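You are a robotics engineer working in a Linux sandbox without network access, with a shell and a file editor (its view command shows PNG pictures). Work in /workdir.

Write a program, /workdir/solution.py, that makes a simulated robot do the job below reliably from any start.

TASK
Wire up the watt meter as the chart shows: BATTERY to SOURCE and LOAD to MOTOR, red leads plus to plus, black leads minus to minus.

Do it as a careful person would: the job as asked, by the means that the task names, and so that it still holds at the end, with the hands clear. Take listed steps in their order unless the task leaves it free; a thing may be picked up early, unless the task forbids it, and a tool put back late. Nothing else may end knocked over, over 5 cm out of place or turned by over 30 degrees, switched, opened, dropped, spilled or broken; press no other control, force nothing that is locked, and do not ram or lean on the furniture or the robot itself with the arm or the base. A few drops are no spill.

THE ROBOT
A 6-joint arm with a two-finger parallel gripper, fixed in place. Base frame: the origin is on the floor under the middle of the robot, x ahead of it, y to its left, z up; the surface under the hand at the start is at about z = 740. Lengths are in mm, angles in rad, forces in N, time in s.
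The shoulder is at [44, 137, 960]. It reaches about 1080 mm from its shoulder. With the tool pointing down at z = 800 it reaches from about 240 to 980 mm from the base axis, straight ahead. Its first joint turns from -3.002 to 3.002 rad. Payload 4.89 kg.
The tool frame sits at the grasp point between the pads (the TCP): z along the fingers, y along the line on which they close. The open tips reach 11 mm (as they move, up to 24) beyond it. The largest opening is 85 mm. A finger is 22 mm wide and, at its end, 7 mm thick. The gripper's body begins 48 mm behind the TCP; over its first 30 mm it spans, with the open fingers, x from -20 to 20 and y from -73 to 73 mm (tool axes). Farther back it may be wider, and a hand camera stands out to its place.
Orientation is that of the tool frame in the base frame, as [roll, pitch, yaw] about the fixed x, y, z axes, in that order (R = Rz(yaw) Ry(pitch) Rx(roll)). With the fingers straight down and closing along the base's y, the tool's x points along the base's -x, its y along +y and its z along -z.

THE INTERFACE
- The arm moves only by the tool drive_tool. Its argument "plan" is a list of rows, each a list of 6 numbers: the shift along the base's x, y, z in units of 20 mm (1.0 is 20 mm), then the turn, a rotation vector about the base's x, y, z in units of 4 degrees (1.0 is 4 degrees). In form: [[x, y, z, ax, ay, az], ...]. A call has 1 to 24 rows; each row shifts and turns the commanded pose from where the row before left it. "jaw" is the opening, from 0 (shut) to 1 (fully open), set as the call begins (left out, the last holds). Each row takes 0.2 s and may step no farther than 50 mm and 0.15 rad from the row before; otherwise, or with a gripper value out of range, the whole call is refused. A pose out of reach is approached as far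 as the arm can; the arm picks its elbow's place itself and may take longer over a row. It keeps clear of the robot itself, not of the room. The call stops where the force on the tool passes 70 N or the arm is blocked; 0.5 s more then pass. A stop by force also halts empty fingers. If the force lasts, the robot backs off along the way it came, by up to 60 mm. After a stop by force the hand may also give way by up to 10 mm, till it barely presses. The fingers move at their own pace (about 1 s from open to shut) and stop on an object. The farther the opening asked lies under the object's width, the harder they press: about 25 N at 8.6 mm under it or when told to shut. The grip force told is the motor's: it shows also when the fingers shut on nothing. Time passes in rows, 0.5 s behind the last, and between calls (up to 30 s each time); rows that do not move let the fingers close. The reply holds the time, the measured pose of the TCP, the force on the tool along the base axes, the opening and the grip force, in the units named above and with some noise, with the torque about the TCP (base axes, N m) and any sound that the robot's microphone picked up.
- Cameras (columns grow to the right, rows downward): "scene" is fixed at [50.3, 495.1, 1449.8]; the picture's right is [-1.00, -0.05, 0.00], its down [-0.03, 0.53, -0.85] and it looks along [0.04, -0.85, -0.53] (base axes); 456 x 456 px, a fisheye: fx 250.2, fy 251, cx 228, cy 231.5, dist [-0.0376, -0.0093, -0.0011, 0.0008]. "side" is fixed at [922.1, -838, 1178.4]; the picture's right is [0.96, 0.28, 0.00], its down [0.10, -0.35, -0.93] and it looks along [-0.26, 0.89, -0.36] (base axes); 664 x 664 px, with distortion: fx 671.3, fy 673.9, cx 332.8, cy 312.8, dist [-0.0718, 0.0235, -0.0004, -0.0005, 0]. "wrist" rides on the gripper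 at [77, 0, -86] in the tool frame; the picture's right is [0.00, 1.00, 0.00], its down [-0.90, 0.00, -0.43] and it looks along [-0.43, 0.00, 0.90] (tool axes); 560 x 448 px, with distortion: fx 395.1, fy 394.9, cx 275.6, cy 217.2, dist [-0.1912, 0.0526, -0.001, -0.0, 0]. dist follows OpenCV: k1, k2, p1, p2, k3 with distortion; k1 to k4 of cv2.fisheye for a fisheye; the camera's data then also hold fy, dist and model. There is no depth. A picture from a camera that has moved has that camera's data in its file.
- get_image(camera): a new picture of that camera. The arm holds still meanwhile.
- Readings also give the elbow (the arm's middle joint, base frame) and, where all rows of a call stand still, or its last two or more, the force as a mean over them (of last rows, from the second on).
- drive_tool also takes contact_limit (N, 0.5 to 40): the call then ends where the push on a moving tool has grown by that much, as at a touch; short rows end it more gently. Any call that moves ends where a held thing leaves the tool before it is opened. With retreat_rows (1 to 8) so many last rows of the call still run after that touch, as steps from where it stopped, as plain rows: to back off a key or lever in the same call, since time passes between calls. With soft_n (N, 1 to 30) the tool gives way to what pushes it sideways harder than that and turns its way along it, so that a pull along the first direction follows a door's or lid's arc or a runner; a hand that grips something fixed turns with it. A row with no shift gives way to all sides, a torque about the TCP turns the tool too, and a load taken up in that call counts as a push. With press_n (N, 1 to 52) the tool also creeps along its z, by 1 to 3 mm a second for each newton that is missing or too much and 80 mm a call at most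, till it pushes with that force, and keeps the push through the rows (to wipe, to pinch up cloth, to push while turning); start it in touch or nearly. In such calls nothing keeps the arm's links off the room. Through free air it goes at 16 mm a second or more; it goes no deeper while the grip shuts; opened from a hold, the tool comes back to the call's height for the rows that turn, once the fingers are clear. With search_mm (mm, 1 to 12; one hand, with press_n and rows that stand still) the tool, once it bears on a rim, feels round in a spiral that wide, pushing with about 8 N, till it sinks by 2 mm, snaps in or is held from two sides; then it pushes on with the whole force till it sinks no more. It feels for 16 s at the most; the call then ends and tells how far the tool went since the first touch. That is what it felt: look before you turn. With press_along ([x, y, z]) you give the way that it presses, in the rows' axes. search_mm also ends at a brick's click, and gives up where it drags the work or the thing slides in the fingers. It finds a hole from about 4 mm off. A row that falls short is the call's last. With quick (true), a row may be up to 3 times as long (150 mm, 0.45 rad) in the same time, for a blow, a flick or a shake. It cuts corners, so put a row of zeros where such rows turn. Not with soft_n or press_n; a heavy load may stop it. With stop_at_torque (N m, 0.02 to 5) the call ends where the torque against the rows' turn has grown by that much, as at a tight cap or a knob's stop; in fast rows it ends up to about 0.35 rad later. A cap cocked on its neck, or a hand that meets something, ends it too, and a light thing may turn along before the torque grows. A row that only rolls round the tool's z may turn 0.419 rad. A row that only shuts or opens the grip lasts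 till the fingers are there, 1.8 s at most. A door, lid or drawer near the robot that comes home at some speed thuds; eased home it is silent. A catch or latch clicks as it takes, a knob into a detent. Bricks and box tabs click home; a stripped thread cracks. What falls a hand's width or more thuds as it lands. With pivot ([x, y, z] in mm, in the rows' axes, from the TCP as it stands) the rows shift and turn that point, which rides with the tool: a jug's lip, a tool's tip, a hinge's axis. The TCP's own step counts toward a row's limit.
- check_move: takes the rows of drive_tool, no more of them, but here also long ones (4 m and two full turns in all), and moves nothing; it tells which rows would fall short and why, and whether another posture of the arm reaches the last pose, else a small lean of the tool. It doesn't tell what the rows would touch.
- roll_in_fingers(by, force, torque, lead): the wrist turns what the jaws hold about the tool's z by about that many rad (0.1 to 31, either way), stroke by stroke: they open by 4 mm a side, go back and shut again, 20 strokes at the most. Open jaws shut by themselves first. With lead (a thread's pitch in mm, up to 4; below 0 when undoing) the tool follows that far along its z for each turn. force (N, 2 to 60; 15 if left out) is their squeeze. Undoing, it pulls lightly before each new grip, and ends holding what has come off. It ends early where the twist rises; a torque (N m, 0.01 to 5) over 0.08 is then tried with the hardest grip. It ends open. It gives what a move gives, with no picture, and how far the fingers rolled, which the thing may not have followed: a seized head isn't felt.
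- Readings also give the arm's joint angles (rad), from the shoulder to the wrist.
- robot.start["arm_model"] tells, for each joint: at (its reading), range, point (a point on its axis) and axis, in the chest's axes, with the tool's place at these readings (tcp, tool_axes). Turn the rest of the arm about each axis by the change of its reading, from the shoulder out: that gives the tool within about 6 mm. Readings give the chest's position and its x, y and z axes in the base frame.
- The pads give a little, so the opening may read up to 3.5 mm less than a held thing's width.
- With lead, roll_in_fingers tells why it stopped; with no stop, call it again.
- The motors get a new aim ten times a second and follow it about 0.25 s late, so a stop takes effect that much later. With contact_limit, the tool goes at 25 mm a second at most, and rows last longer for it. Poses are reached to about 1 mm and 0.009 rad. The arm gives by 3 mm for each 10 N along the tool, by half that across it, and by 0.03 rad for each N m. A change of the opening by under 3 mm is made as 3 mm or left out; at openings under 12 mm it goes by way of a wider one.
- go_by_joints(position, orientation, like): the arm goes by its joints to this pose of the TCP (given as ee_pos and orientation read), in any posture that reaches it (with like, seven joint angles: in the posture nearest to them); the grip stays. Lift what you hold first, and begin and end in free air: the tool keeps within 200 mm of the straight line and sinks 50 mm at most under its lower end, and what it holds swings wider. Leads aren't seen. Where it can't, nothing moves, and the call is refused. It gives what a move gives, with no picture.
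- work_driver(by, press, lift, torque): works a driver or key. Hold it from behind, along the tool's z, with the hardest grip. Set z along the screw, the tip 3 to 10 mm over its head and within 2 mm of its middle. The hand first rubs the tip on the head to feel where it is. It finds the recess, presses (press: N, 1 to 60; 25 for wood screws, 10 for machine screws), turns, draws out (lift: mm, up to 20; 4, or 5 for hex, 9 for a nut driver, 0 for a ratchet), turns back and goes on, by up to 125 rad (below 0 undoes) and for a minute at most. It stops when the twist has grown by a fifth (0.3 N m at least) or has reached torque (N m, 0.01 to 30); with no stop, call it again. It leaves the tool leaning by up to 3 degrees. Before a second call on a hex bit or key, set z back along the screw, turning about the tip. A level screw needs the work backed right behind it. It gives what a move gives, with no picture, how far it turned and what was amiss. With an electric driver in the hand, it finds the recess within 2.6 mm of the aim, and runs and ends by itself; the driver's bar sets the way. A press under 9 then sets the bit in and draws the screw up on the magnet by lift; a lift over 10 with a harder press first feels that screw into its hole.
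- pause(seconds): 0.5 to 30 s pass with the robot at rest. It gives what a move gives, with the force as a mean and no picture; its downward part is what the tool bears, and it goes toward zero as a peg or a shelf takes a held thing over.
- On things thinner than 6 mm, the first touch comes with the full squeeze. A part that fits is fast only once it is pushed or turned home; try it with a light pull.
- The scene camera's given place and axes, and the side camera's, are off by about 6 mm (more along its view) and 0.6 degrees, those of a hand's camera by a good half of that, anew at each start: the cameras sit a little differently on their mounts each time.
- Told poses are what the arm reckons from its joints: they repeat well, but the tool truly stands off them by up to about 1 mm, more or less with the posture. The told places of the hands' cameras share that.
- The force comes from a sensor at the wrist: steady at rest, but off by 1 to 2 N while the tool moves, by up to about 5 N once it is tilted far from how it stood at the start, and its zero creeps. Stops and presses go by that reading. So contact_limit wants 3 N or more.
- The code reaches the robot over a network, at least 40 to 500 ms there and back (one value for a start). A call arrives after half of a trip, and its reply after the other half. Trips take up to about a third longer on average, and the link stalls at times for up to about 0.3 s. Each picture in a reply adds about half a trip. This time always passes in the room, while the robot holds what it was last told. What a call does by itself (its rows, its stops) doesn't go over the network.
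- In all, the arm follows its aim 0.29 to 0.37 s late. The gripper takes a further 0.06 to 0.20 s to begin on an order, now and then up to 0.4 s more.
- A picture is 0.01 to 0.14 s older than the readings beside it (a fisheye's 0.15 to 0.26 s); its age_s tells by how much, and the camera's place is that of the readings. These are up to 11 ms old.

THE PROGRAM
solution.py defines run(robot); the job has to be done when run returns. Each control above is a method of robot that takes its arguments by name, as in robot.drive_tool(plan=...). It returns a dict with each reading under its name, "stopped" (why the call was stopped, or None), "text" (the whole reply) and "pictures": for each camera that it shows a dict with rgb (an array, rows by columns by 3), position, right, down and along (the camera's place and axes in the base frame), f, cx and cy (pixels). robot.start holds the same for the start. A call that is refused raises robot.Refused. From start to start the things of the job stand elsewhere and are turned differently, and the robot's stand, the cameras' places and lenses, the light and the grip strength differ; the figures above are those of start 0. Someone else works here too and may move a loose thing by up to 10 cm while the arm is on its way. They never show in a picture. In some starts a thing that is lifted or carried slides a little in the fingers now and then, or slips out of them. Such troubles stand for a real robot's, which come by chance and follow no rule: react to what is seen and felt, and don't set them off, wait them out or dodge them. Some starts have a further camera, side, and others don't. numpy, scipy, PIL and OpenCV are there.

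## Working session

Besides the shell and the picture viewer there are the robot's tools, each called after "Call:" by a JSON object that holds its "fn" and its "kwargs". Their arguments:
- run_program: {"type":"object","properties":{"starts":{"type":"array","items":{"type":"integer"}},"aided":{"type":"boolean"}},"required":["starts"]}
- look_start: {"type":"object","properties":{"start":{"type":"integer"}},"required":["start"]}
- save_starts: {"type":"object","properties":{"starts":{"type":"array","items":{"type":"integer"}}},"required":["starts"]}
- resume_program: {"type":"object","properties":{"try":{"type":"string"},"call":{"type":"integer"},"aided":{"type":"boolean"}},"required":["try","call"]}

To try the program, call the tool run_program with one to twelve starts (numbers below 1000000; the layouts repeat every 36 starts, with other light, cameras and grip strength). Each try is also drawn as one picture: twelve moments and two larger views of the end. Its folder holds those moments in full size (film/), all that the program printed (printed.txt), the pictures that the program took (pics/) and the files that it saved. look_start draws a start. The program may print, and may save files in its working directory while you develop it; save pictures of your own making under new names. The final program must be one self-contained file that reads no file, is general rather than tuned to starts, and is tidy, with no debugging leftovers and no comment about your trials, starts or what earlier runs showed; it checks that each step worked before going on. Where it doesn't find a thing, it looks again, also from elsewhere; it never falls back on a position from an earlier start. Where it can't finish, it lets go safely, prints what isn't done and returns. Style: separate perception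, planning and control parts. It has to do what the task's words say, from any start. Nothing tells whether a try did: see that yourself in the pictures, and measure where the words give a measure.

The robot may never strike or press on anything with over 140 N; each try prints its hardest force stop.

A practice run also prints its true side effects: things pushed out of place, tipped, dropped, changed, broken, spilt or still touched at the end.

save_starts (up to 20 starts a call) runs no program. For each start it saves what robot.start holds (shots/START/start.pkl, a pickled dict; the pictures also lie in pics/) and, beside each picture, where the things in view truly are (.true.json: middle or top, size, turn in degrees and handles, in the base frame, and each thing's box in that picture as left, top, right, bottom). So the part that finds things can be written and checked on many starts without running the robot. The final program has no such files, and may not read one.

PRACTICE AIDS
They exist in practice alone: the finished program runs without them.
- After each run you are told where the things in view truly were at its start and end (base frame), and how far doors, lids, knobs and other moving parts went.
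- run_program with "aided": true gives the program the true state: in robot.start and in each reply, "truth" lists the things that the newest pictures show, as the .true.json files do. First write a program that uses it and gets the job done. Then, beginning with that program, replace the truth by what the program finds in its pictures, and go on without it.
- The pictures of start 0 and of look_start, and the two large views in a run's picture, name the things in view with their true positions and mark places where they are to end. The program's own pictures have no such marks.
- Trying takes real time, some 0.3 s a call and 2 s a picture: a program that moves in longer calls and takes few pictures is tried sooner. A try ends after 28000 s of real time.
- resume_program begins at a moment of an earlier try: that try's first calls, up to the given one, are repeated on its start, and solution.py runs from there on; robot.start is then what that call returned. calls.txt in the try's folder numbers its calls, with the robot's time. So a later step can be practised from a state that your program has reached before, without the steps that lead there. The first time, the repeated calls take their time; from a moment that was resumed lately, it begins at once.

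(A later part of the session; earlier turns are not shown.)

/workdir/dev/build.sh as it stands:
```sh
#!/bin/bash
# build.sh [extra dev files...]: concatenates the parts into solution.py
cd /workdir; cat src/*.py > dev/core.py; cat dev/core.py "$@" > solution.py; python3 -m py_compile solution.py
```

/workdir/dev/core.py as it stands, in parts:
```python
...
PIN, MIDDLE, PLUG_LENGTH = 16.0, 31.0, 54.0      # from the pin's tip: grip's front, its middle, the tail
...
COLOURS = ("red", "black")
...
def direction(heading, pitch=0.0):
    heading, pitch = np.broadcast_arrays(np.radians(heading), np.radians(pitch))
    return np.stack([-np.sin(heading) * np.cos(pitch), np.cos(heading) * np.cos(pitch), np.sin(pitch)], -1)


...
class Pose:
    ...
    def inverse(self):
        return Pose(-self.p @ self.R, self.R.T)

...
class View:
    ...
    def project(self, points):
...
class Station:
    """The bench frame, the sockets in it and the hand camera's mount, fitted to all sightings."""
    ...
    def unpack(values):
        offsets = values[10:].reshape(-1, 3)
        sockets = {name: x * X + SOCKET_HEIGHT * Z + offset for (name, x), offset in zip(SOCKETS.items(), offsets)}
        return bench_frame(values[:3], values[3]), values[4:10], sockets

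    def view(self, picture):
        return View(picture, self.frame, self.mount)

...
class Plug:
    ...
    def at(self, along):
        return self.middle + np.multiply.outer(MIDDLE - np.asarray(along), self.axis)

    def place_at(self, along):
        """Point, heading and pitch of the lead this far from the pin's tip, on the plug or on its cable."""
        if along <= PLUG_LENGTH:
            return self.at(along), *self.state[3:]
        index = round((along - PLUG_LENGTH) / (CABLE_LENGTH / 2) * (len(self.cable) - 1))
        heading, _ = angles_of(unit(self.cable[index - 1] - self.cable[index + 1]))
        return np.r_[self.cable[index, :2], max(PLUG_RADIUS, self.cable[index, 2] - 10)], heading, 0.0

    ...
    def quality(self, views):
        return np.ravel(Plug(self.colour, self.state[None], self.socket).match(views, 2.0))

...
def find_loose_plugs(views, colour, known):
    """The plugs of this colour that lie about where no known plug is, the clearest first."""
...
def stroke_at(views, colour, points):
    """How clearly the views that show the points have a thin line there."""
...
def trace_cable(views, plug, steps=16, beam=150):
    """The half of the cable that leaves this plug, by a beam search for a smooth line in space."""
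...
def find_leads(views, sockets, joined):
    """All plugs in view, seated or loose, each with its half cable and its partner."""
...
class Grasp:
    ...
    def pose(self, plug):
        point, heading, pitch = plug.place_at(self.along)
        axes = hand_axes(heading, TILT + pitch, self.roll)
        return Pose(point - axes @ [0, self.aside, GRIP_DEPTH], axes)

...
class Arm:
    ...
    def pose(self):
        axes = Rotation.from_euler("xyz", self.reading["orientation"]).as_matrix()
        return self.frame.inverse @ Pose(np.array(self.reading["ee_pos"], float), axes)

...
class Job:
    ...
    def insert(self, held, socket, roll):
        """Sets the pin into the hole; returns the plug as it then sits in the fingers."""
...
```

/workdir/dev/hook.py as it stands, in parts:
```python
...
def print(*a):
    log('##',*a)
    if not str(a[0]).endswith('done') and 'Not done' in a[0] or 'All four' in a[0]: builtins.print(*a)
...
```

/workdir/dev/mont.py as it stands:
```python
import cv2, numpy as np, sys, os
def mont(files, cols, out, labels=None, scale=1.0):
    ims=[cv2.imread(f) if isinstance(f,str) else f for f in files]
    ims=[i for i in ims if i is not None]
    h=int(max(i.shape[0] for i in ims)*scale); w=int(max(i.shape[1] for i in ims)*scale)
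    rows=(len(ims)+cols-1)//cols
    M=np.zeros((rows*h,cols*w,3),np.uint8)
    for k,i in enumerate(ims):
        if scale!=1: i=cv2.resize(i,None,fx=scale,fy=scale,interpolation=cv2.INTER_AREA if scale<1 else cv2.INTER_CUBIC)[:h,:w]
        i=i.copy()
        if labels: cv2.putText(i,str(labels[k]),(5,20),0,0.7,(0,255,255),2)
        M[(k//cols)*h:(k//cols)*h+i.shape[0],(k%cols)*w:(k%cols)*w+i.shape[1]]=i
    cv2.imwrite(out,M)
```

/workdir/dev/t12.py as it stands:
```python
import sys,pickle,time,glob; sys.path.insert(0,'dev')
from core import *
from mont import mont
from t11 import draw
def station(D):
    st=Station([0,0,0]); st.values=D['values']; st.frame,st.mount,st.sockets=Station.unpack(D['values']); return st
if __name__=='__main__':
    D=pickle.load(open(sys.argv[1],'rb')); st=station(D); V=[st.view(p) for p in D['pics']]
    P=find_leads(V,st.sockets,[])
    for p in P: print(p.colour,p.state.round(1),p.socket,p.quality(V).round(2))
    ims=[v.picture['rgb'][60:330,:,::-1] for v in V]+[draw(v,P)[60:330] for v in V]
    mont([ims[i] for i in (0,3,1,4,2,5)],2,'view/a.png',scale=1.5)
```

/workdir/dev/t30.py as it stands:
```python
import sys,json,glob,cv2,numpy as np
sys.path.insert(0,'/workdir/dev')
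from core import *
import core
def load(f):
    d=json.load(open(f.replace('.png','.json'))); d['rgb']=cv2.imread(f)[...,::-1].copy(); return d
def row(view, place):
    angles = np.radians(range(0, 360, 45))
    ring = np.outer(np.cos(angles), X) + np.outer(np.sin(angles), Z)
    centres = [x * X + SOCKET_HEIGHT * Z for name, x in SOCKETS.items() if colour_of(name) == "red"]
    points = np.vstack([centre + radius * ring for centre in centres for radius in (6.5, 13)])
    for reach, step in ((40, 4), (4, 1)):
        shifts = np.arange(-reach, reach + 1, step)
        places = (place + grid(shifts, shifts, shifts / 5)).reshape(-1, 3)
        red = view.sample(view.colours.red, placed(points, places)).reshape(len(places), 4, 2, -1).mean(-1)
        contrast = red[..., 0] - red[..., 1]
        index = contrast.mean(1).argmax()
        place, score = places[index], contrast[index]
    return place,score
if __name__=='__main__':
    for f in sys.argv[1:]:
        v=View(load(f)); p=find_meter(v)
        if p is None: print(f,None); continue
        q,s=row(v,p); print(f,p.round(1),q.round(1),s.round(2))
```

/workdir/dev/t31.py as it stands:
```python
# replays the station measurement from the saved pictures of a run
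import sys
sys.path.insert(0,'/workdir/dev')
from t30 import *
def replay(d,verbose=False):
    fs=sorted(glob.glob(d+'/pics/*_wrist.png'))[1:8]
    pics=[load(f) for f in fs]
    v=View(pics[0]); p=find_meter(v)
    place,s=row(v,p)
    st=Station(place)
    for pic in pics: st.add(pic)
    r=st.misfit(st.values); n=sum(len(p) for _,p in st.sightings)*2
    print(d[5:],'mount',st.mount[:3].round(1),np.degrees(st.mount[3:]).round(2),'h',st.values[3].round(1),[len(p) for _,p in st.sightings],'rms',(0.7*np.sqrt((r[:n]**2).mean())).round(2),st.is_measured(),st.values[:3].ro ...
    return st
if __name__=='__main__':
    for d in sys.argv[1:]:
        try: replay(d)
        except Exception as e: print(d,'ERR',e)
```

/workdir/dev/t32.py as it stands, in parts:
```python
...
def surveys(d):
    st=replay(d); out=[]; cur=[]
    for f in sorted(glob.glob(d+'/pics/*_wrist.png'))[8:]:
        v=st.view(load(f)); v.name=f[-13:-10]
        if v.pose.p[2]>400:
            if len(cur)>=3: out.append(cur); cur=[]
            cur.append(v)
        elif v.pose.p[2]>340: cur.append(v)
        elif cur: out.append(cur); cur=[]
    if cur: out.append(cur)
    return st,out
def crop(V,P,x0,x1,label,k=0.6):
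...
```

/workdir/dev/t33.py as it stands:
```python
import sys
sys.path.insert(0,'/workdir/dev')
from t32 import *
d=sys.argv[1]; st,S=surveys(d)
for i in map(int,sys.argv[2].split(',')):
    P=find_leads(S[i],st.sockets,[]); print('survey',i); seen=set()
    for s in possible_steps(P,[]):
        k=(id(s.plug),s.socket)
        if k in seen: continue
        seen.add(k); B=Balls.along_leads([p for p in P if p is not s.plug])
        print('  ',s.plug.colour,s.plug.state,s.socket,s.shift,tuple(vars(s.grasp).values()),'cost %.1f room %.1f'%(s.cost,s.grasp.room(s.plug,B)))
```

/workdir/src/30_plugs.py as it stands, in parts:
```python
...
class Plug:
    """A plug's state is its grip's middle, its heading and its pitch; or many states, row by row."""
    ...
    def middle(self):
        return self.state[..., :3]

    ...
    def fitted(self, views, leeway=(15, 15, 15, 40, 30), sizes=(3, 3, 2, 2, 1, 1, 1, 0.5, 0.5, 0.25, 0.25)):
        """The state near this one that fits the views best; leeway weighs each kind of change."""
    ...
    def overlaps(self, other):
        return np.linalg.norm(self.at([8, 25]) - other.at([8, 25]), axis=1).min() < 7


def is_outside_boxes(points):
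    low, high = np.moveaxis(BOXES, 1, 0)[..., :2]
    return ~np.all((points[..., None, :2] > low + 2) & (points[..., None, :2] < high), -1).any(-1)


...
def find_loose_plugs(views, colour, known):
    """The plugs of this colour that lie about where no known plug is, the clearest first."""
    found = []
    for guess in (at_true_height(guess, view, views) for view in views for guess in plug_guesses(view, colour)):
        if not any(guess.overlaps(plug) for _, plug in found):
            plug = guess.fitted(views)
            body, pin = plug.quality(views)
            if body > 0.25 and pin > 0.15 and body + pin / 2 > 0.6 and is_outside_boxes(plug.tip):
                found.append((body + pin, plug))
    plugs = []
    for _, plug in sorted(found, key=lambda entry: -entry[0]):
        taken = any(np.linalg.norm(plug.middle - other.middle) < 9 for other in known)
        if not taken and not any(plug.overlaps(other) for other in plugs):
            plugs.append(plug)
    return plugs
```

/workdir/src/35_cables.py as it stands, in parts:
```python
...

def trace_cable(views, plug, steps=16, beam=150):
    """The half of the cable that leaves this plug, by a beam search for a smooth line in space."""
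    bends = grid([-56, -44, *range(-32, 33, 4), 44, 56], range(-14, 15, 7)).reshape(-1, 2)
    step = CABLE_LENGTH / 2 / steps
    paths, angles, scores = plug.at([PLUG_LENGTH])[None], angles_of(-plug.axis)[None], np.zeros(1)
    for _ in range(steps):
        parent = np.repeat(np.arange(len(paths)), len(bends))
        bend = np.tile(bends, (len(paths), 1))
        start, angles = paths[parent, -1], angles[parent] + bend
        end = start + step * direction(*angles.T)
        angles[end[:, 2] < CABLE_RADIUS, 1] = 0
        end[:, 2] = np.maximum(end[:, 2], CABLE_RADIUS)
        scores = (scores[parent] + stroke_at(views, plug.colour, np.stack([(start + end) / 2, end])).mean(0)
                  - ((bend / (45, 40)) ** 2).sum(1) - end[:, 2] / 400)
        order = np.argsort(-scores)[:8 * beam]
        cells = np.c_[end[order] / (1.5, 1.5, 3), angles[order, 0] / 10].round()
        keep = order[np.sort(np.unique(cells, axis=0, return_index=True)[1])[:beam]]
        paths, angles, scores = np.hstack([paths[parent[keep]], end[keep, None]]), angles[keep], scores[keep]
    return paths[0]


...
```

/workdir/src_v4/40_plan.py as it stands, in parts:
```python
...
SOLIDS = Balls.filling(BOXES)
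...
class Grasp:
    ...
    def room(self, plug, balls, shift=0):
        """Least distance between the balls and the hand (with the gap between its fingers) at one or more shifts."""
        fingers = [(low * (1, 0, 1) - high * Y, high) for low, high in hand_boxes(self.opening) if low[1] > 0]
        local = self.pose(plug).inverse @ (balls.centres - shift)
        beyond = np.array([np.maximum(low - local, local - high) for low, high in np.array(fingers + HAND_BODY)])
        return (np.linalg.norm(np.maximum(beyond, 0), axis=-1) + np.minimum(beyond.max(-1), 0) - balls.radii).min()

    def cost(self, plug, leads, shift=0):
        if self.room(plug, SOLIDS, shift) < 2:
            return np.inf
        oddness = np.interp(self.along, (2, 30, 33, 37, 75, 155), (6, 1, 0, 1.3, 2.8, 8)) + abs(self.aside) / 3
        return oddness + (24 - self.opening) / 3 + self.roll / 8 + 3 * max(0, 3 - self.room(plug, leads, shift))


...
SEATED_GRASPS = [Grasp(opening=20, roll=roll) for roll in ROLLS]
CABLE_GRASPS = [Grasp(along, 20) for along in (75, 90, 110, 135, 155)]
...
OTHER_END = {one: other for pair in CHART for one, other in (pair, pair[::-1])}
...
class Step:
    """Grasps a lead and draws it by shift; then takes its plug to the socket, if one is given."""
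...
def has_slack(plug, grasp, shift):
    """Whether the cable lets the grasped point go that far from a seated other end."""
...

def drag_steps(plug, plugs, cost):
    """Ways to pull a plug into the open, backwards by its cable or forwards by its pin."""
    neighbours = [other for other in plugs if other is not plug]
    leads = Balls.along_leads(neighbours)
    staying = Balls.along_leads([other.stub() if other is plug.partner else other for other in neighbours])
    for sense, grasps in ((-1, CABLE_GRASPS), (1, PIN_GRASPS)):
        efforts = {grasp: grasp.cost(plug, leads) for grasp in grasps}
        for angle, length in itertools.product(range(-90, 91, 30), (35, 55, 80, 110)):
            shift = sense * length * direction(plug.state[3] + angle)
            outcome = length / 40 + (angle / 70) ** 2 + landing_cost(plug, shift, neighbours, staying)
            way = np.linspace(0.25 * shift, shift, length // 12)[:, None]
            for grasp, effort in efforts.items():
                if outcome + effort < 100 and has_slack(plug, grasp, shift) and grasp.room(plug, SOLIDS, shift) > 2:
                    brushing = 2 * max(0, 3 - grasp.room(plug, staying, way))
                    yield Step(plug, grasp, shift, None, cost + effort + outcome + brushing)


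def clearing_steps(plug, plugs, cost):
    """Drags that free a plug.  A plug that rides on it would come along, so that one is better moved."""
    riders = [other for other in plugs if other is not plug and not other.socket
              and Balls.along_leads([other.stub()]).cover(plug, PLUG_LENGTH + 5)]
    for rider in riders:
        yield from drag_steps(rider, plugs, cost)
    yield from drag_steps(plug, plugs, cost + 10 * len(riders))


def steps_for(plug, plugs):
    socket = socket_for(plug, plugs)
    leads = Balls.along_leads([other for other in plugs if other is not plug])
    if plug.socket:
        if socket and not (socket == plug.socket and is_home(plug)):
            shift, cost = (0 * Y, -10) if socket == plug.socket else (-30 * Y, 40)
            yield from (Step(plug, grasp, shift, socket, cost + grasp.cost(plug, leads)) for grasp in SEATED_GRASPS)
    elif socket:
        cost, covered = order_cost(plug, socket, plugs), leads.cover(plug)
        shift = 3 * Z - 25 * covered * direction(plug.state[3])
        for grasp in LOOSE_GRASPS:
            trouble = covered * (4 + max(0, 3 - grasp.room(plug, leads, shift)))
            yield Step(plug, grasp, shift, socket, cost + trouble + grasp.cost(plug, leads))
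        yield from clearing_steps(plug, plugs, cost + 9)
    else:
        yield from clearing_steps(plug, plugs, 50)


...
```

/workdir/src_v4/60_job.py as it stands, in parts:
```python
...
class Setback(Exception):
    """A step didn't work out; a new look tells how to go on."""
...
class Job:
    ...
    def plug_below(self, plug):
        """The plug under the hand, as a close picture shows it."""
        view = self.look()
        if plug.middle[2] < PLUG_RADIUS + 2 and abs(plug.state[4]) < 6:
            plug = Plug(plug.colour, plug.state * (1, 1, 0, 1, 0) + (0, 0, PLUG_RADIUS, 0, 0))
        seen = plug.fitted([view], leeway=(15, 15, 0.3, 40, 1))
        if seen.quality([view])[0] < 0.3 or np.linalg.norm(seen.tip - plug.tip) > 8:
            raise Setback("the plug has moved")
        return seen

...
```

```bash
cd /workdir && python3 - <<'E'
p='src/35_cables.py'; s=open(p).read()
s=s.replace('''        order = np.argsort(-scores)[:8 * beam]
''','''        sector, leaders = (angles[:, 0] // 30).astype(int) % 12, np.full(12, -np.inf)
        np.maximum.at(leaders, sector, scores)
        order = np.argsort(0.9 * leaders[sector] - scores)[:8 * beam]    # keeps the sharp turns in the race
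''')
s=s.replace("steps=16, beam=150","steps=16, beam=250")
open(p,'w').write(s)
E
dev/build.sh; time python3 dev/t32.py runs/029_start2039 -220 120 6,7,8,9,10,11 | cut -c1-520
```

```text
029_start2039 mount [ 3.3 -0.   2.4] [-0.1 -0.2  0.1] h 740.0 [6, 3, 4, 4, 4, 4] rms 0.13 True [799.1   8.1 315. ]
6 240 3 [('r', 'B+', True), ('r', 'S+', True), ('r', 'M+', True), ('r', array([ 16.3, -31.7,   6.2, -10.1,  -1.9]), True), ('b', 'B-', True), ('b', 'L-', True), ('b', 'M-', True), ('b', array([ -0.6, -54.8,  10.5,  23.1,  -8.1]), True)]
7 273 6 [('r', 'B+', True), ('r', 'S+', True), ('r', 'L+', True), ('r', 'M+', True), ('b', 'B-', False), ('b', 'L-', True), ('b', 'M-', True)]
8 286 3 [('r', 'B+', True), ('r', 'S+', True), ('r', 'L+', True), ('r', 'M+', True), ('b', 'B-', True), ('b', 'L-', True), ('b', 'M-', True), ('b', array([ 13.2, -41.2,  44.8,  20.8,  20.6]), True)]
9 302 6 [('r', 'B+', True), ('r', 'S+', True), ('r', 'L+', True), ('r', 'M+', True), ('b', 'B-', False), ('b', 'L-', True), ('b', 'M-', True)]
10 315 3 [('r', 'B+', True), ('r', 'S+', True), ('r', 'L+', True), ('r', 'M+', True), ('b', 'B-', True), ('b', 'L-', True), ('b', 'M-', True), ('b', array([ 13.1, -40.9,  44.2,  20.6,  20.6]), True)]
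11 321 6 [('r', 'B+', True), ('r', 'S+', True), ('r', 'L+', True), ('r', 'M+', True), ('b', 'B-', True), ('b', 'L-', True), ('b', 'M-', True), ('b', array([ 12.9, -40.9,  44.2,  20.2,  19.4]), True)]
real	0m35.767s
user	0m27.458s
sys	0m0.948s
```

View /workdir/view/a.png

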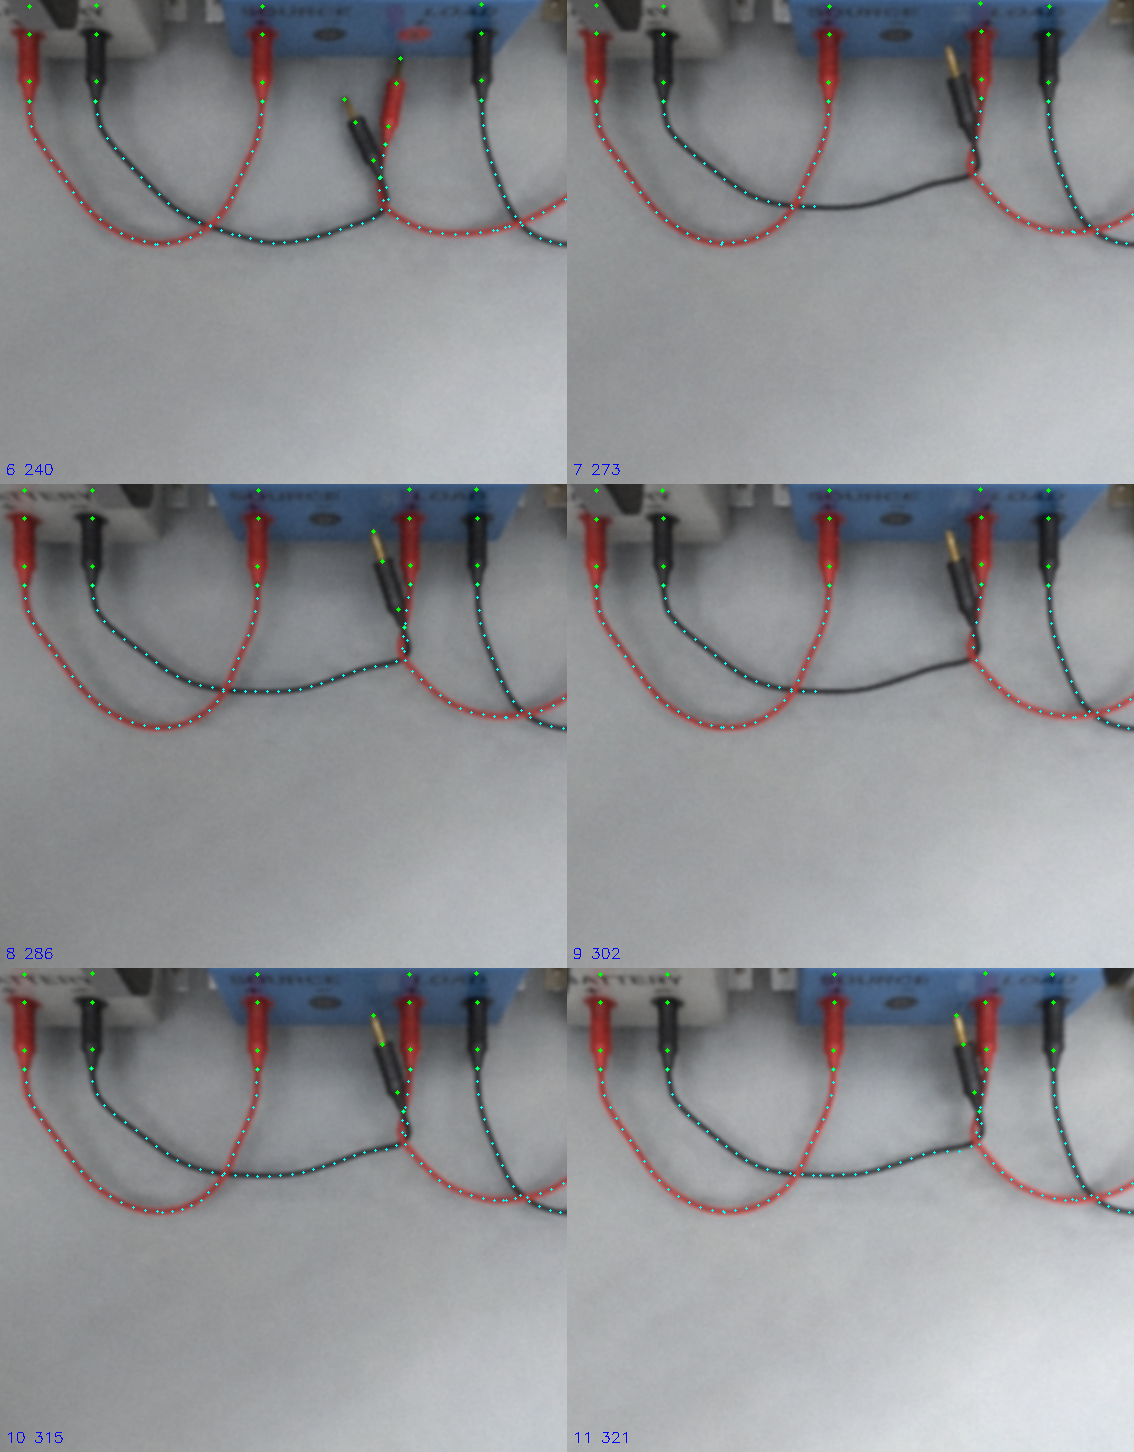

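```bash
cd /workdir && python3 - <<'E'
import sys; sys.path.insert(0,'dev')
from t32 import *
st,S=surveys('runs/029_start2039')
for V in (S[7],S[9]):
    for p in find_loose_plugs(V,'black',[]):
        p.cable=trace_cable(V,p); print(p.state,p.quality(V).round(2).tolist(),stroke_at(V,'black',p.cable).round(2).tolist(),p.cable[-1])
        for v in V: print('    ',v.pose.p,p.quality([v]).round(2).tolist())
E
cat > dev/t35.py <<'E'
# regression of find_leads on stored surveys with truth: module, part, parts
import sys,pickle,glob,importlib,time,numpy as np
sys.path.insert(0,'dev'); C=importlib.import_module(sys.argv[1]); part,parts=map(int,sys.argv[2:4])
np.set_printoptions(suppress=True,precision=1,linewidth=200)
fs=sorted(f for g in sys.argv[4:] for f in glob.glob(g))[part::parts]; n=bad=0; t=time.process_time(); gaps=[]
for f in fs:
    D=pickle.load(open(f,'rb'))
    if not D['truth']: continue
    st=C.Station([0,0,0]); st.frame,st.mount,st.sockets=C.Station.unpack(D['values']); V=[st.view(p) for p in D['pics'][:3]]
    P=C.find_leads(V,st.sockets,[]); T=[(t_['name'][:3],st.frame.inverse@t_['centre']) for t_ in D['truth'] if 'plug' in t_['name']]
    if len(T)!=8: continue
    n+=1; idx={}
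    for p in P:
        d=[np.linalg.norm(c-p.at(28)) if k==p.colour[:3] else 99 for k,c in T]
        if min(d)<7: idx[p]=int(np.argmin(d))
    false=[p.state for p in P if p not in idx]; miss=[T[i][1] for i in range(8) if i not in idx.values()]
    wrong=sum(p.partner in idx and idx[p.partner]!=idx[p]^1 for p in idx); unp=sum(p.partner is None for p in P)
    g=[np.linalg.norm(p.cable[-1]-p.partner.cable[-1]) for p in P if p.partner]; gaps+=g
    if false or miss or wrong or unp or max(g,default=0)>25: bad+=1; print(f[5:-4],'false',*false,'miss',*miss,'wrong',wrong,'unpaired',unp,'gap %.0f'%max(g,default=0),flush=True)
print(sys.argv[1],n,'surveys',bad,'flagged; cpu %.1f'%((time.process_time()-t)/n),'gap pct',np.percentile(gaps,[50,90,99]))
E
ls runs/0{16,17,18,21,26,27}_*/s[0-9]*.pkl | wc -l
(OMP_NUM_THREADS=1 nohup python3 dev/t35.py core 0 2 'runs/01[678]_*/s[0-9]*.pkl' 'runs/02[167]_*/s[0-9]*.pkl' > /tmp/new.txt 2>&1 &) ; (OMP_NUM_THREADS=1 nohup python3 dev/t35.py core_old 0 2 'runs/01[678]_*/s[0-9]*.pkl' 'runs/02[167]_*/s[0-9]*.pkl' > /tmp/old.txt 2>&1 &)
```

```text
029_start2039 mount [ 3.3 -0.   2.4] [-0.1 -0.2  0.1] h 740.0 [6, 3, 4, 4, 4, 4] rms 0.13 True [799.1   8.1 315. ]
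[ 13.  -41.2  44.2  21.2  20.6] [0.39, 0.52] [0.33000001311302185, 0.41999998688697815, 0.49000000953674316, 0.05000000074505806, 0.07999999821186066, 0.019999999552965164, 0.03999999910593033, 0.1599999964237213, 0.07999999821186066, 0.10000000149011612, 0.11999999731779099, 0.2199999988079071, 0.009999999776482582, 0.009999999776482582, 0.03999999910593033, 0.029999999329447746, 0.019999999552965164] [ -32.5 -139.4    2. ]
     [  85.4 -154.4  416.5] [0.67, 0.56]
     [ -48.3 -154.5  417.1] [0.53, 0.69]
     [-184.3 -155.3  417.3] [0.67, 0.68]
     [-203.7 -289.   357.9] [0.2, 0.0]
     [ -45.2 -290.   356.7] [0.51, 0.59]
     [ 116.8 -289.3  358. ] [-0.06, 0.34]
[ 13.1 -41.1  44.2  20.6  19.4] [0.42, 0.47] [0.36000001430511475, 0.4099999964237213, 0.46000000834465027, 0.05000000074505806, 0.09000000357627869, 0.019999999552965164, 0.12999999523162842, 0.07000000029802322, 0.07999999821186066, 0.10000000149011612, 0.1899999976158142, 0.17000000178813934, 0.009999999776482582, 0.019999999552965164, 0.029999999329447746, 0.019999999552965164, 0.019999999552965164] [ -34.4 -139.7    2. ]
     [  86.9 -155.7  417.2] [0.69, 0.55]
     [ -48.6 -153.4  417.3] [0.56, 0.76]
     [-184.1 -155.1  417.2] [0.68, 0.66]
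     [-203.8 -288.8  357.1] [0.21, 0.0]
     [ -43.7 -289.1  357.7] [0.51, 0.61]
     [ 116.5 -289.2  356.8] [-0.0, 0.0]
689
```

```bash
cd /workdir && python3 - <<'E'
p='src/40_plan.py'; s=open(p).read()
s=s.replace('''def drag_steps(plug, plugs, cost):''','''def brushing_cost(plug, grasp, shift, leads):
    """How much the hand would meet other leads while it draws this one."""
    way = np.linspace(0.25 * shift, shift, round(np.linalg.norm(shift)) // 12)[:, None]
    return 2 * max(0, 3 - grasp.room(plug, leads, way)) if grasp.room(plug, SOLIDS, shift) > 2 else np.inf


def drag_steps(plug, plugs, cost):''')
s=s.replace('''            way = np.linspace(0.25 * shift, shift, length // 12)[:, None]
            for grasp, effort in efforts.items():
                if outcome + effort < 100 and has_slack(plug, grasp, shift) and grasp.room(plug, SOLIDS, shift) > 2:
                    brushing = 2 * max(0, 3 - grasp.room(plug, staying, way))
                    yield Step(plug, grasp, shift, None, cost + effort + outcome + brushing)
''','''            for grasp, effort in efforts.items():
                if outcome + effort < 100 and has_slack(plug, grasp, shift):
                    brushing = brushing_cost(plug, grasp, shift, staying)
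                    yield Step(plug, grasp, shift, None, cost + effort + outcome + brushing)


def hauling_steps(plug, leads, cost):
    """Ways to draw in the cable of a seated plug, so that its unseen other end comes into the open."""
    for grasp, angle, length in itertools.product(CABLE_GRASPS[-2:], range(-90, 91, 30), (55, 80, 110)):
        point, heading, _ = plug.place_at(grasp.along)
        shift, gain = length * direction(heading + angle), length * np.cos(np.radians(angle))
        if np.linalg.norm(point + shift - plug.cable[0]) + 10 < grasp.along - PLUG_LENGTH:
            effort = grasp.cost(plug, leads) + brushing_cost(plug, grasp, shift, leads)
            yield Step(plug, grasp, shift, None, cost + effort - gain / 5)
''')
s=s.replace('''            yield from (Step(plug, grasp, shift, socket, cost + grasp.cost(plug, leads)) for grasp in SEATED_GRASPS)
''','''            yield from (Step(plug, grasp, shift, socket, cost + grasp.cost(plug, leads)) for grasp in SEATED_GRASPS)
        elif not plug.partner and all(other.socket != OTHER_END[plug.socket] for other in plugs):
            yield from hauling_steps(plug, leads, 45)
''')
open(p,'w').write(s)
E
cat src/*.py > /tmp/core_new.py; sed -i "s#^sys.path.insert(0,'/workdir/dev')#sys.path.insert(0,'/workdir/dev')#" dev/t33.py; sleep 240; cat /tmp/old.txt | cut -c1-200 | tail -40; echo; cat /tmp/new.txt | cut -c1-200 | tail -40
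```

```text
016_start16/s01 false miss wrong 0 unpaired 0 gap 37
016_start16/s03 false miss wrong 0 unpaired 0 gap 55
016_start16/s05 false miss wrong 0 unpaired 0 gap 53
016_start16/s07 false miss wrong 0 unpaired 0 gap 55
016_start18/s20 false miss [169.9 -28.1   6. ] wrong 0 unpaired 1 gap 12
016_start23/s11 false miss wrong 0 unpaired 0 gap 144
016_start25/s01 false miss wrong 0 unpaired 0 gap 31
016_start25/s03 false miss wrong 0 unpaired 0 gap 28
016_start25/s05 false miss wrong 0 unpaired 0 gap 26
016_start25/s07 false miss wrong 0 unpaired 0 gap 25
017_start18/s13 false miss wrong 0 unpaired 0 gap 88
017_start18/s15 false miss [256.1 -35.1   6. ] wrong 0 unpaired 1 gap 7
017_start26/s04 false miss wrong 0 unpaired 0 gap 110
017_start26/s06 false miss wrong 0 unpaired 0 gap 118
017_start26/s08 false miss wrong 0 unpaired 0 gap 135
017_start26/s10 false miss wrong 0 unpaired 4 gap 118
017_start26/s12 false miss wrong 0 unpaired 4 gap 119
017_start26/s14 false miss wrong 0 unpaired 4 gap 118
017_start26/s16 false miss wrong 0 unpaired 4 gap 117
017_start26/s18 false miss wrong 0 unpaired 4 gap 116
017_start26/s20 false miss wrong 0 unpaired 4 gap 125
017_start27/s10 false miss wrong 0 unpaired 0 gap 128
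017_start27/s12 false miss wrong 0 unpaired 0 gap 137
017_start31/s04 false miss wrong 0 unpaired 0 gap 97
017_start31/s06 false miss wrong 0 unpaired 0 gap 98
017_start31/s08 false miss wrong 0 unpaired 0 gap 88
017_start31/s10 false miss wrong 0 unpaired 0 gap 95
017_start33/s04 false miss wrong 0 unpaired 0 gap 48

016_start16/s01 false miss wrong 0 unpaired 0 gap 39
016_start16/s03 false miss wrong 0 unpaired 0 gap 51
016_start16/s05 false miss wrong 0 unpaired 0 gap 53
016_start16/s07 false miss wrong 0 unpaired 0 gap 50
016_start18/s20 false miss [169.9 -28.1   6. ] wrong 0 unpaired 1 gap 12
016_start25/s01 false miss wrong 0 unpaired 0 gap 32
016_start25/s03 false miss wrong 0 unpaired 0 gap 28
016_start25/s05 false miss wrong 0 unpaired 0 gap 28
016_start25/s07 false miss wrong 0 unpaired 0 gap 25
017_start18/s13 false miss wrong 0 unpaired 0 gap 88
017_start18/s15 false miss [256.1 -35.1   6. ] wrong 0 unpaired 1 gap 7
017_start26/s04 false miss wrong 0 unpaired 0 gap 79
017_start26/s06 false miss wrong 0 unpaired 0 gap 35
```

```bash
sleep 570; tail -1 /tmp/old.txt | cut -c1-200; tail -1 /tmp/new.txt | cut -c1-200
```

```text
core_old 345 surveys 64 flagged; cpu 1.8 gap pct [  3.7  11.8 119. ]
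021_start84/s24 false miss wrong 0 unpaired 0 gap 107
```

```bash
for i in $(seq 57); do grep -q surveys /tmp/new.txt && break; sleep 10; done; cd /workdir; python3 - <<'E'
import re
def rd(f): return {l.split()[0]:l.strip().split(' ',1)[1] for l in open(f)}
o,n=rd('/tmp/old.txt'),rd('/tmp/new.txt')
def key(s): return (s.count('['),re.sub(r'.*wrong','',s).split('gap')[0]) if s else (0,' 0 unpaired 0 ')
for k in sorted(set(o)|set(n)):
    if key(o.get(k))!=key(n.get(k)) or k.startswith('core'): print(k,'| OLD',o.get(k,'ok')[:110],'| NEW',n.get(k,'ok')[:130])
print(len(o),len(n))
E
```

```text
017_start26/s12 | OLD false miss wrong 0 unpaired 4 gap 119 | NEW false miss wrong 0 unpaired 8 gap 0
021_start75/s18 | OLD false [106.  -81.2   0.5 118.5   6.2] miss [100.6 -86.5  13. ] wrong 0 unpaired 0 gap 6 | NEW ok
021_start80/s09 | OLD ok | NEW false [ -42.6  -80.4   10.  -127.     3.8] miss [89.5  8.7  6. ] wrong 0 unpaired 0 gap 211
021_start82/s17 | OLD false miss wrong 0 unpaired 0 gap 147 | NEW false [-152.1 -124.1   23.5  148.1   21.2] miss [-160.3 -124.9   10.1] wrong 0 unpaired 0 gap 132
021_start82/s19 | OLD false miss [-22.4 -40.8  49.1] wrong 0 unpaired 1 gap 148 | NEW false miss wrong 0 unpaired 0 gap 179
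021_start82/s21 | OLD false miss [-22.4 -40.8  49.1] wrong 0 unpaired 1 gap 128 | NEW false miss wrong 0 unpaired 0 gap 169
021_start82/s23 | OLD false miss [-22.4 -40.8  49.1] wrong 0 unpaired 1 gap 144 | NEW false miss wrong 0 unpaired 0 gap 183
core | OLD ok | NEW 345 surveys 54 flagged; cpu 2.5 gap pct [  3.9  11.2 111.8]
core_old | OLD 345 surveys 64 flagged; cpu 1.8 gap pct [  3.7  11.8 119. ] | NEW ok
65 55
```

```bash
cd /workdir && dev/build.sh && python3 dev/t17.py -260 260 runs/017_start26/s12.pkl runs/021_start80/s09.pkl runs/016_start16/s01.pkl runs/021_start82/s19.pkl | cut -c1-100; python3 - <<'E'
import cv2,numpy as np
im=cv2.imread('/workdir/view/a.png'); print(im.shape)
h=im.shape[0]//4
if im.shape[1]<1000: cv2.imwrite('/workdir/view/a.png',np.vstack([np.hstack([im[:h],im[h:2*h]]),np.hstack([im[2*h:3*h],im[3*h:4*h]])]))
E
```

```text
tart26/s12 8 [('S+', 13.5, 16.1), ('L+', 16.0, 19.0), ('M+', 16.5, 19.0), ('B-', 16.3, 19.0), ('S-',
tart80/s09 8 [('B+', 16.3, 17.8), ('S+', 16.2, 17.7), ('L-', 16.8, 17.6), ('M-', 16.5, 17.6)]
tart16/s01 8 []
tart82/s19 8 [('B+', 15.2, 16.2), ('L+', 16.0, 17.7), ('M+', 16.0, 17.7), ('B-', 15.7, 17.7), ('S-',
(2136, 867, 3)
```

View /workdir/view/a.png

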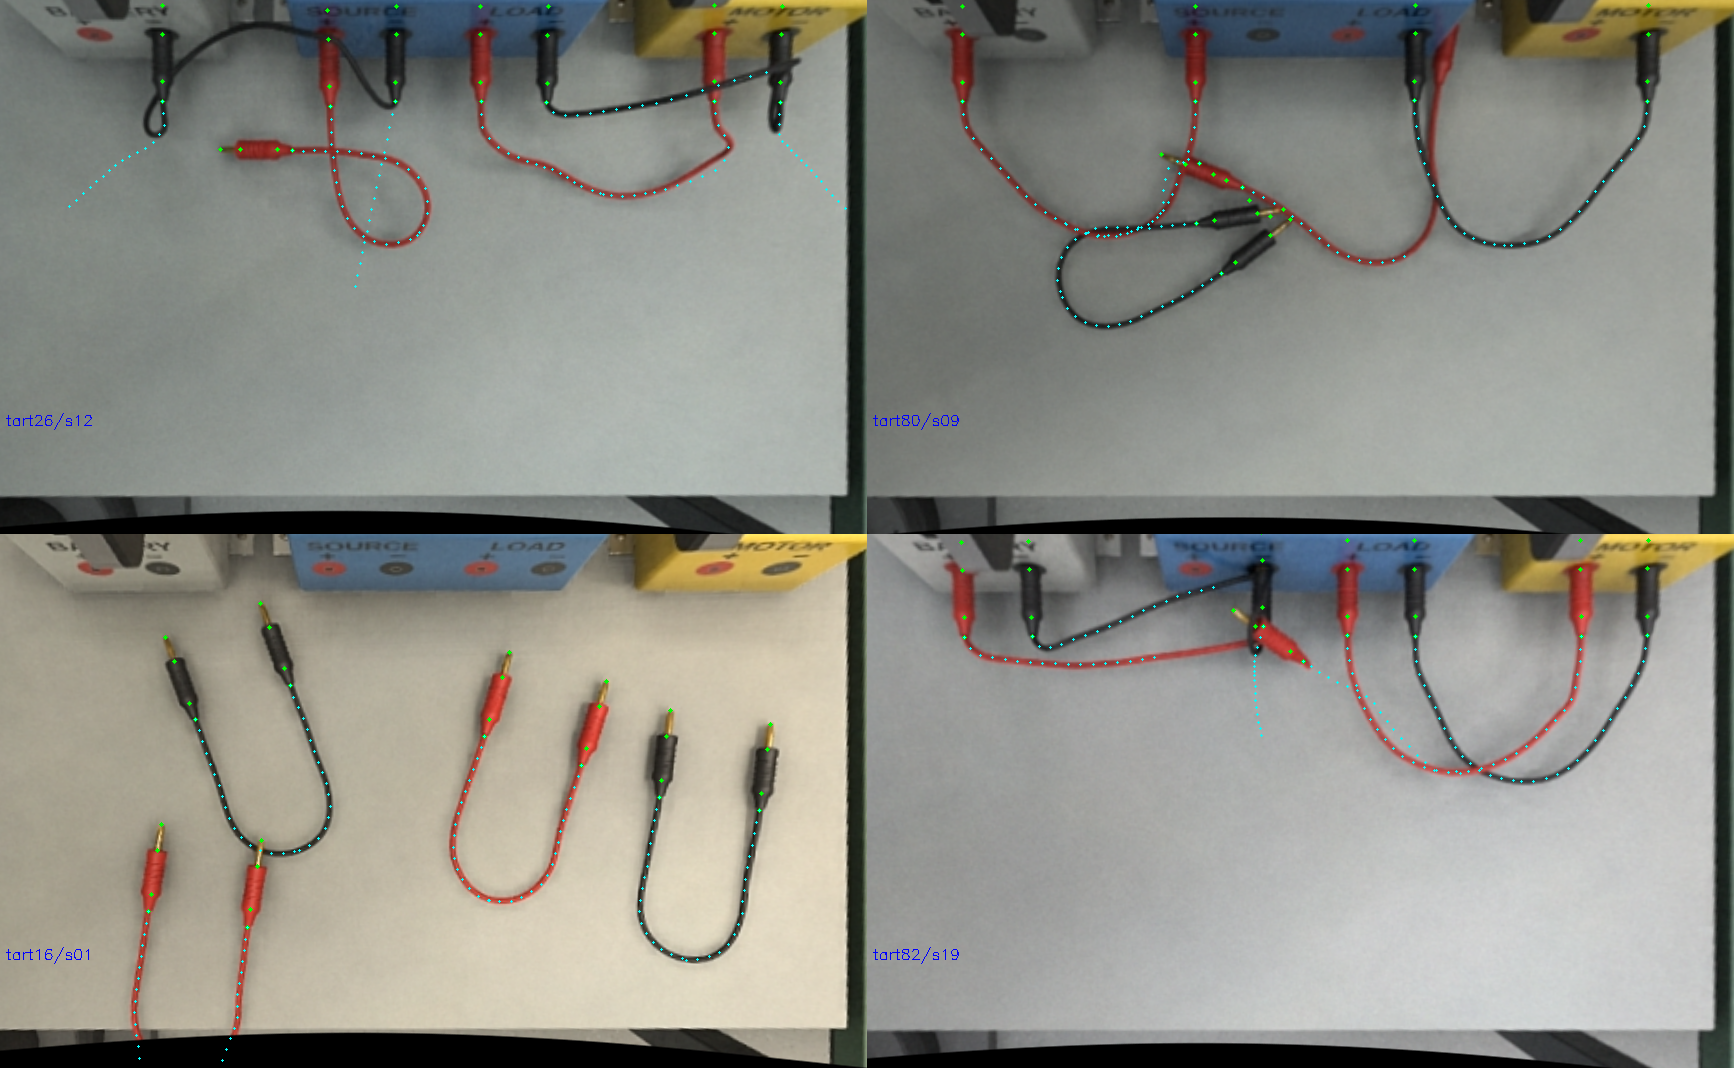

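```bash
cd /workdir && python3 - <<'E'
p='src/30_plugs.py'; s=open(p).read()
s=s.replace('''        return np.linalg.norm(self.at([8, 25]) - other.at([8, 25]), axis=1).min() < 7
''','''        return np.linalg.norm(self.at([8, 25]) - other.at([8, 25]), axis=1).min() < 7

    def collides(self, other):
        """Whether the two grips would take up the same room, whichever way they point."""
        grip = np.arange(PIN + 2, 44, 4)
        return np.linalg.norm(self.at(grip)[:, None] - other.at(grip), axis=-1).min() < 7
''')
s=s.replace('''        taken = any(np.linalg.norm(plug.middle - other.middle) < 9 for other in known)
        if not taken and not any(plug.overlaps(other) for other in plugs):
''','''        if not any(plug.collides(other) for other in known + plugs):
''')
open(p,'w').write(s)
E
dev/build.sh
(OMP_NUM_THREADS=1 nohup python3 dev/t35.py core 0 2 'runs/01[678]_*/s[0-9]*.pkl' 'runs/02[167]_*/s[0-9]*.pkl' > /tmp/new2.txt 2>&1 &)
cat > dev/t36.py <<'E'
# quality of the close look at a plug, from the pictures of clean runs
import sys
sys.path.insert(0,'/workdir/dev')
from t32 import *
out=[]
for d in sys.argv[1:]:
    st=replay(d); V=[]
    for f in sorted(glob.glob(d+'/pics/*_wrist.png'))[8:]:
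        v=st.view(load(f))
        if v.pose.p[2]>400: V=(V+[v])[-3:]; fresh=True
        elif 135<v.pose.p[2]<200 and fresh:
            fresh=False
            P=[p for c in COLOURS for p in find_loose_plugs(V,c,[])]
            if not P: continue
            aim=v.pose.p+v.pose.R[:,2]*(v.pose.p[2]/-v.pose.R[2,2])
            p=min(P,key=lambda p:np.linalg.norm(v.project(p.middle)-(276,215)))
            if p.middle[2]<8 and abs(p.state[4])<6: p=Plug(p.colour,p.state*(1,1,0,1,0)+(0,0,6,0,0))
            q=p.fitted([v],leeway=(15,15,0.3,40,1)).quality([v]); out.append(q)
            if q.min()<0.4: print('   ',f,p.colour,p.state,q.round(2).tolist(),v.project(p.middle))
print(np.percentile(out,[0,2,10,50],axis=0).round(2).tolist(),len(out))
E
OMP_NUM_THREADS=1 timeout 560 python3 dev/t36.py runs/028_* runs/029_start20{28,29,30,31,32,34,35,36,37,38,39} | grep -v mount
```

```text
    runs/028_start2021/pics/180_wrist.png black [  69.9 -106.3   -2.2    6.    17.5] [0.3, 0.91] [279.9 210.8]
[[0.3, 0.47], [0.6, 0.89], [0.65, 0.91], [0.81, 0.91]] 184
```

```bash
cd /workdir && python3 - <<'E'
import sys; sys.path.insert(0,'dev')
from t32 import *
import core_old as O
st,S=surveys('runs/028_start2021')
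V=[V for V in S if int(V[0].name)<180][-1]; print(V[0].name)
for p in find_loose_plugs(V,'black',[]): print('new',p.state,p.quality(V).round(2).tolist())
for p in O.find_loose_plugs(V,'black',[]): print('old',p.state,p.quality(V).round(2).tolist())
P=find_leads(V,st.sockets,[]); 
for p in P: print(p.colour,p.socket or p.state)
cv2.imwrite('view/a.png',np.hstack([crop(V,P,-20,260,'')[:448],cv2.imread('runs/028_start2021/pics/180_wrist.png')]))
st=replay('runs/029_start2039'); v=st.view(load('runs/029_start2039/pics/294_wrist.png'))
print(Plug('black',np.array([264.8,11,4.8,3,21.2])).fitted([v],leeway=(15,15,0.3,40,1)).quality([v]).round(2).tolist())
E
```

```text
028_start2021 mount [-3.4 -0.6 -4.4] [0.5 0.  0. ] h 740.0 [1, 6, 3, 5, 4, 4, 4] rms 0.09 True [ 869.9 -133.6  315. ]
173
new [182.2 -90.4   6.   17.6  -2.5] [0.66, 0.92]
new [ 123.7 -110.4    5.2   18.1   -1.2] [0.66, 0.86]
new [  69.9 -106.3   -2.2    6.    17.5] [0.43, 0.93]
new [   7.  -112.     0.2    3.5   12.5] [0.4, 0.95]
old [182.2 -90.4   6.   17.6  -2.5] [0.66, 0.92]
old [ 123.7 -110.4    5.2   18.1   -1.2] [0.66, 0.86]
old [  69.9 -106.3   -2.2    6.    17.5] [0.43, 0.93]
old [   7.  -112.     0.2    3.5   12.5] [0.4, 0.95]
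red BATTERY +
red SOURCE +
red [  69.1 -107.5    6.2    4.    -1.2]
red [   7.5 -111.9    6.     4.6    0. ]
black BATTERY -
black SOURCE -
black [182.2 -90.4   6.   17.6  -2.5]
black [ 123.7 -110.4    5.2   18.1   -1.2]
029_start2039 mount [ 3.3 -0.   2.4] [-0.1 -0.2  0.1] h 740.0 [6, 3, 4, 4, 4, 4] rms 0.13 True [799.1   8.1 315. ]
[0.39, 0.0]
```

View /workdir/view/a.png

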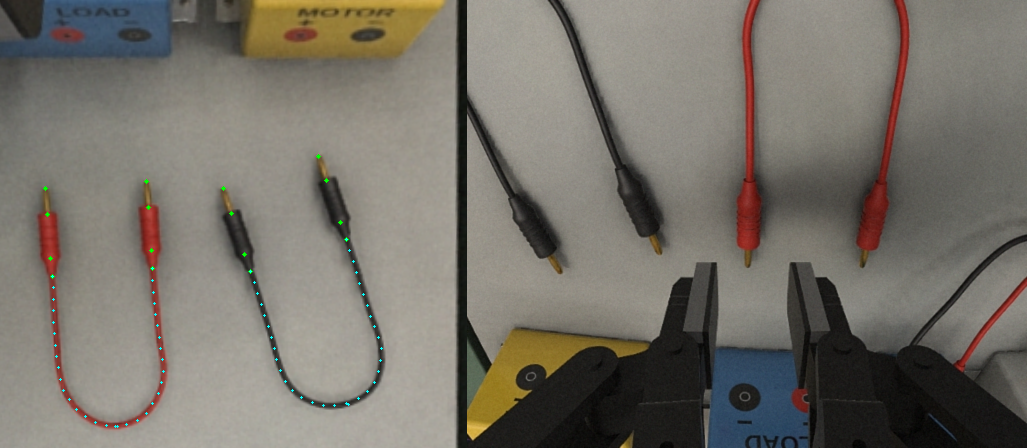

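```bash
cd /workdir && python3 - <<'E'
p='src/60_job.py'; s=open(p).read()
s=s.replace('''        if seen.quality([view])[0] < 0.3 or np.linalg.norm(seen.tip - plug.tip) > 8:
            raise Setback("the plug has moved")''','''        body, pin = seen.quality([view])
        if body < 0.3 or pin < 0.1 or np.linalg.norm(seen.tip - plug.tip) > 8:
            raise Setback("the plug isn't where it was seen")''')
open(p,'w').write(s)
E
for i in $(seq 55); do grep -q surveys /tmp/new2.txt && break; sleep 10; done; cat > /tmp/cmp.py <<'E'
import re,sys
def rd(f): return {l.split()[0]:l.strip().split(' ',1)[1] for l in open(f)}
o,n=rd(sys.argv[1]),rd(sys.argv[2])
def key(s): return (s.count('['),re.sub(r'.*wrong','',s).split('gap')[0]) if s else (0,' 0 unpaired 0 ')
for k in sorted(set(o)|set(n)):
    if key(o.get(k))!=key(n.get(k)) or k.startswith('core'): print(k,'| OLD',o.get(k,'ok')[:110],'| NEW',n.get(k,'ok')[:130])
E
python3 /tmp/cmp.py /tmp/old.txt /tmp/new2.txt; cat dev/mkresume.py dev/resume.py
```

```text
017_start26/s12 | OLD false miss wrong 0 unpaired 4 gap 119 | NEW false miss wrong 0 unpaired 8 gap 0
021_start75/s18 | OLD false [106.  -81.2   0.5 118.5   6.2] miss [100.6 -86.5  13. ] wrong 0 unpaired 0 gap 6 | NEW ok
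021_start82/s17 | OLD false miss wrong 0 unpaired 0 gap 147 | NEW false [-152.1 -124.1   23.5  148.1   21.2] miss [-160.3 -124.9   10.1] wrong 0 unpaired 0 gap 132
021_start82/s19 | OLD false miss [-22.4 -40.8  49.1] wrong 0 unpaired 1 gap 148 | NEW false miss wrong 0 unpaired 0 gap 179
021_start82/s21 | OLD false miss [-22.4 -40.8  49.1] wrong 0 unpaired 1 gap 128 | NEW false miss wrong 0 unpaired 0 gap 169
021_start82/s23 | OLD false miss [-22.4 -40.8  49.1] wrong 0 unpaired 1 gap 144 | NEW false miss wrong 0 unpaired 0 gap 183
core | OLD ok | NEW 345 surveys 53 flagged; cpu 2.1 gap pct [  3.9  11.2 107.5]
core_old | OLD 345 surveys 64 flagged; cpu 1.8 gap pct [  3.7  11.8 119. ] | NEW ok
import pickle,sys
D=pickle.load(open(sys.argv[1],'rb'))
open('dev/resume.py','w').write('''
def run(robot):
    class R:
        Refused=robot.Refused
        start=dict(robot.start,pictures=robot.get_image(camera="wrist")["pictures"])
        def __getattr__(s,k): return getattr(robot,k)
    job=Job(R()); st=job.station=Station([0,0,0]); st.values=np.array(%r); st.frame,st.mount,st.sockets=st.unpack(st.values); job.arm.frame=st.frame
    if %s: job.rise()
    while (step := job.next_step()) and len(job.tried) < %s: job.do(step)
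    builtins.print('open',job.open)
'''%(list(map(float,D['values'])),sys.argv[2],sys.argv[3]))

def run(robot):
    class R:
        Refused=robot.Refused
        start=dict(robot.start,pictures=robot.get_image(camera="wrist")["pictures"])
        def __getattr__(s,k): return getattr(robot,k)
    job=Job(R()); st=job.station=Station([0,0,0]); st.values=np.array([473.3848755139384, -610.2334543986539, 269.99731104920266, 740.0359968284208, 4.250257582461878, 2.571277072496531, -0.08175442581444832, 0.002654361997172728, -0.005665582297760418, -0.0030448533643886483, -0.01149488263487768, -0.0068254579225883955, -0.044511717671621695, -0.02014580365279136, -0.004147964565930397, -0.043789638715258296, 0.05575054524191392, 0.024816330908636698, -0.011637127915056734, 0.05434078175831156, 0.04482140509072845, 0.0001249432425768768, 0.03283801555290719, -0.03975973314296992, 0.0770614377807168, 0.02268576036694788, -0.03825198900408694, 0.0795921639295244, -0.048887826957598614, -0.005478852031438606, 0.0009558398098375188, -0.08559313485535862, 0.024828299863380383, -0.02079758135837084]); st.frame,st.mount,st.sockets=st.unpack(st.values); job.arm.frame=st.frame
    if False: job.rise()
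    while (step := job.next_step()) and len(job.tried) < 12: job.do(step)
    builtins.print('open',job.open)
```

```bash
cd /workdir && python3 - <<'E'
import sys,pickle; sys.path.insert(0,'dev')
from t31 import *
pickle.dump(dict(values=replay('runs/029_start2039').values),open('/tmp/st2039.pkl','wb'))
E
python3 dev/mkresume.py /tmp/st2039.pkl False 10 && dev/build.sh dev/hook.py dev/resume.py
```

```text
029_start2039 mount [ 3.3 -0.   2.4] [-0.05 -0.19  0.07] h 740.0 [6, 3, 4, 4, 4, 4] rms 0.13 True [799.1   8.1 315. ]
```

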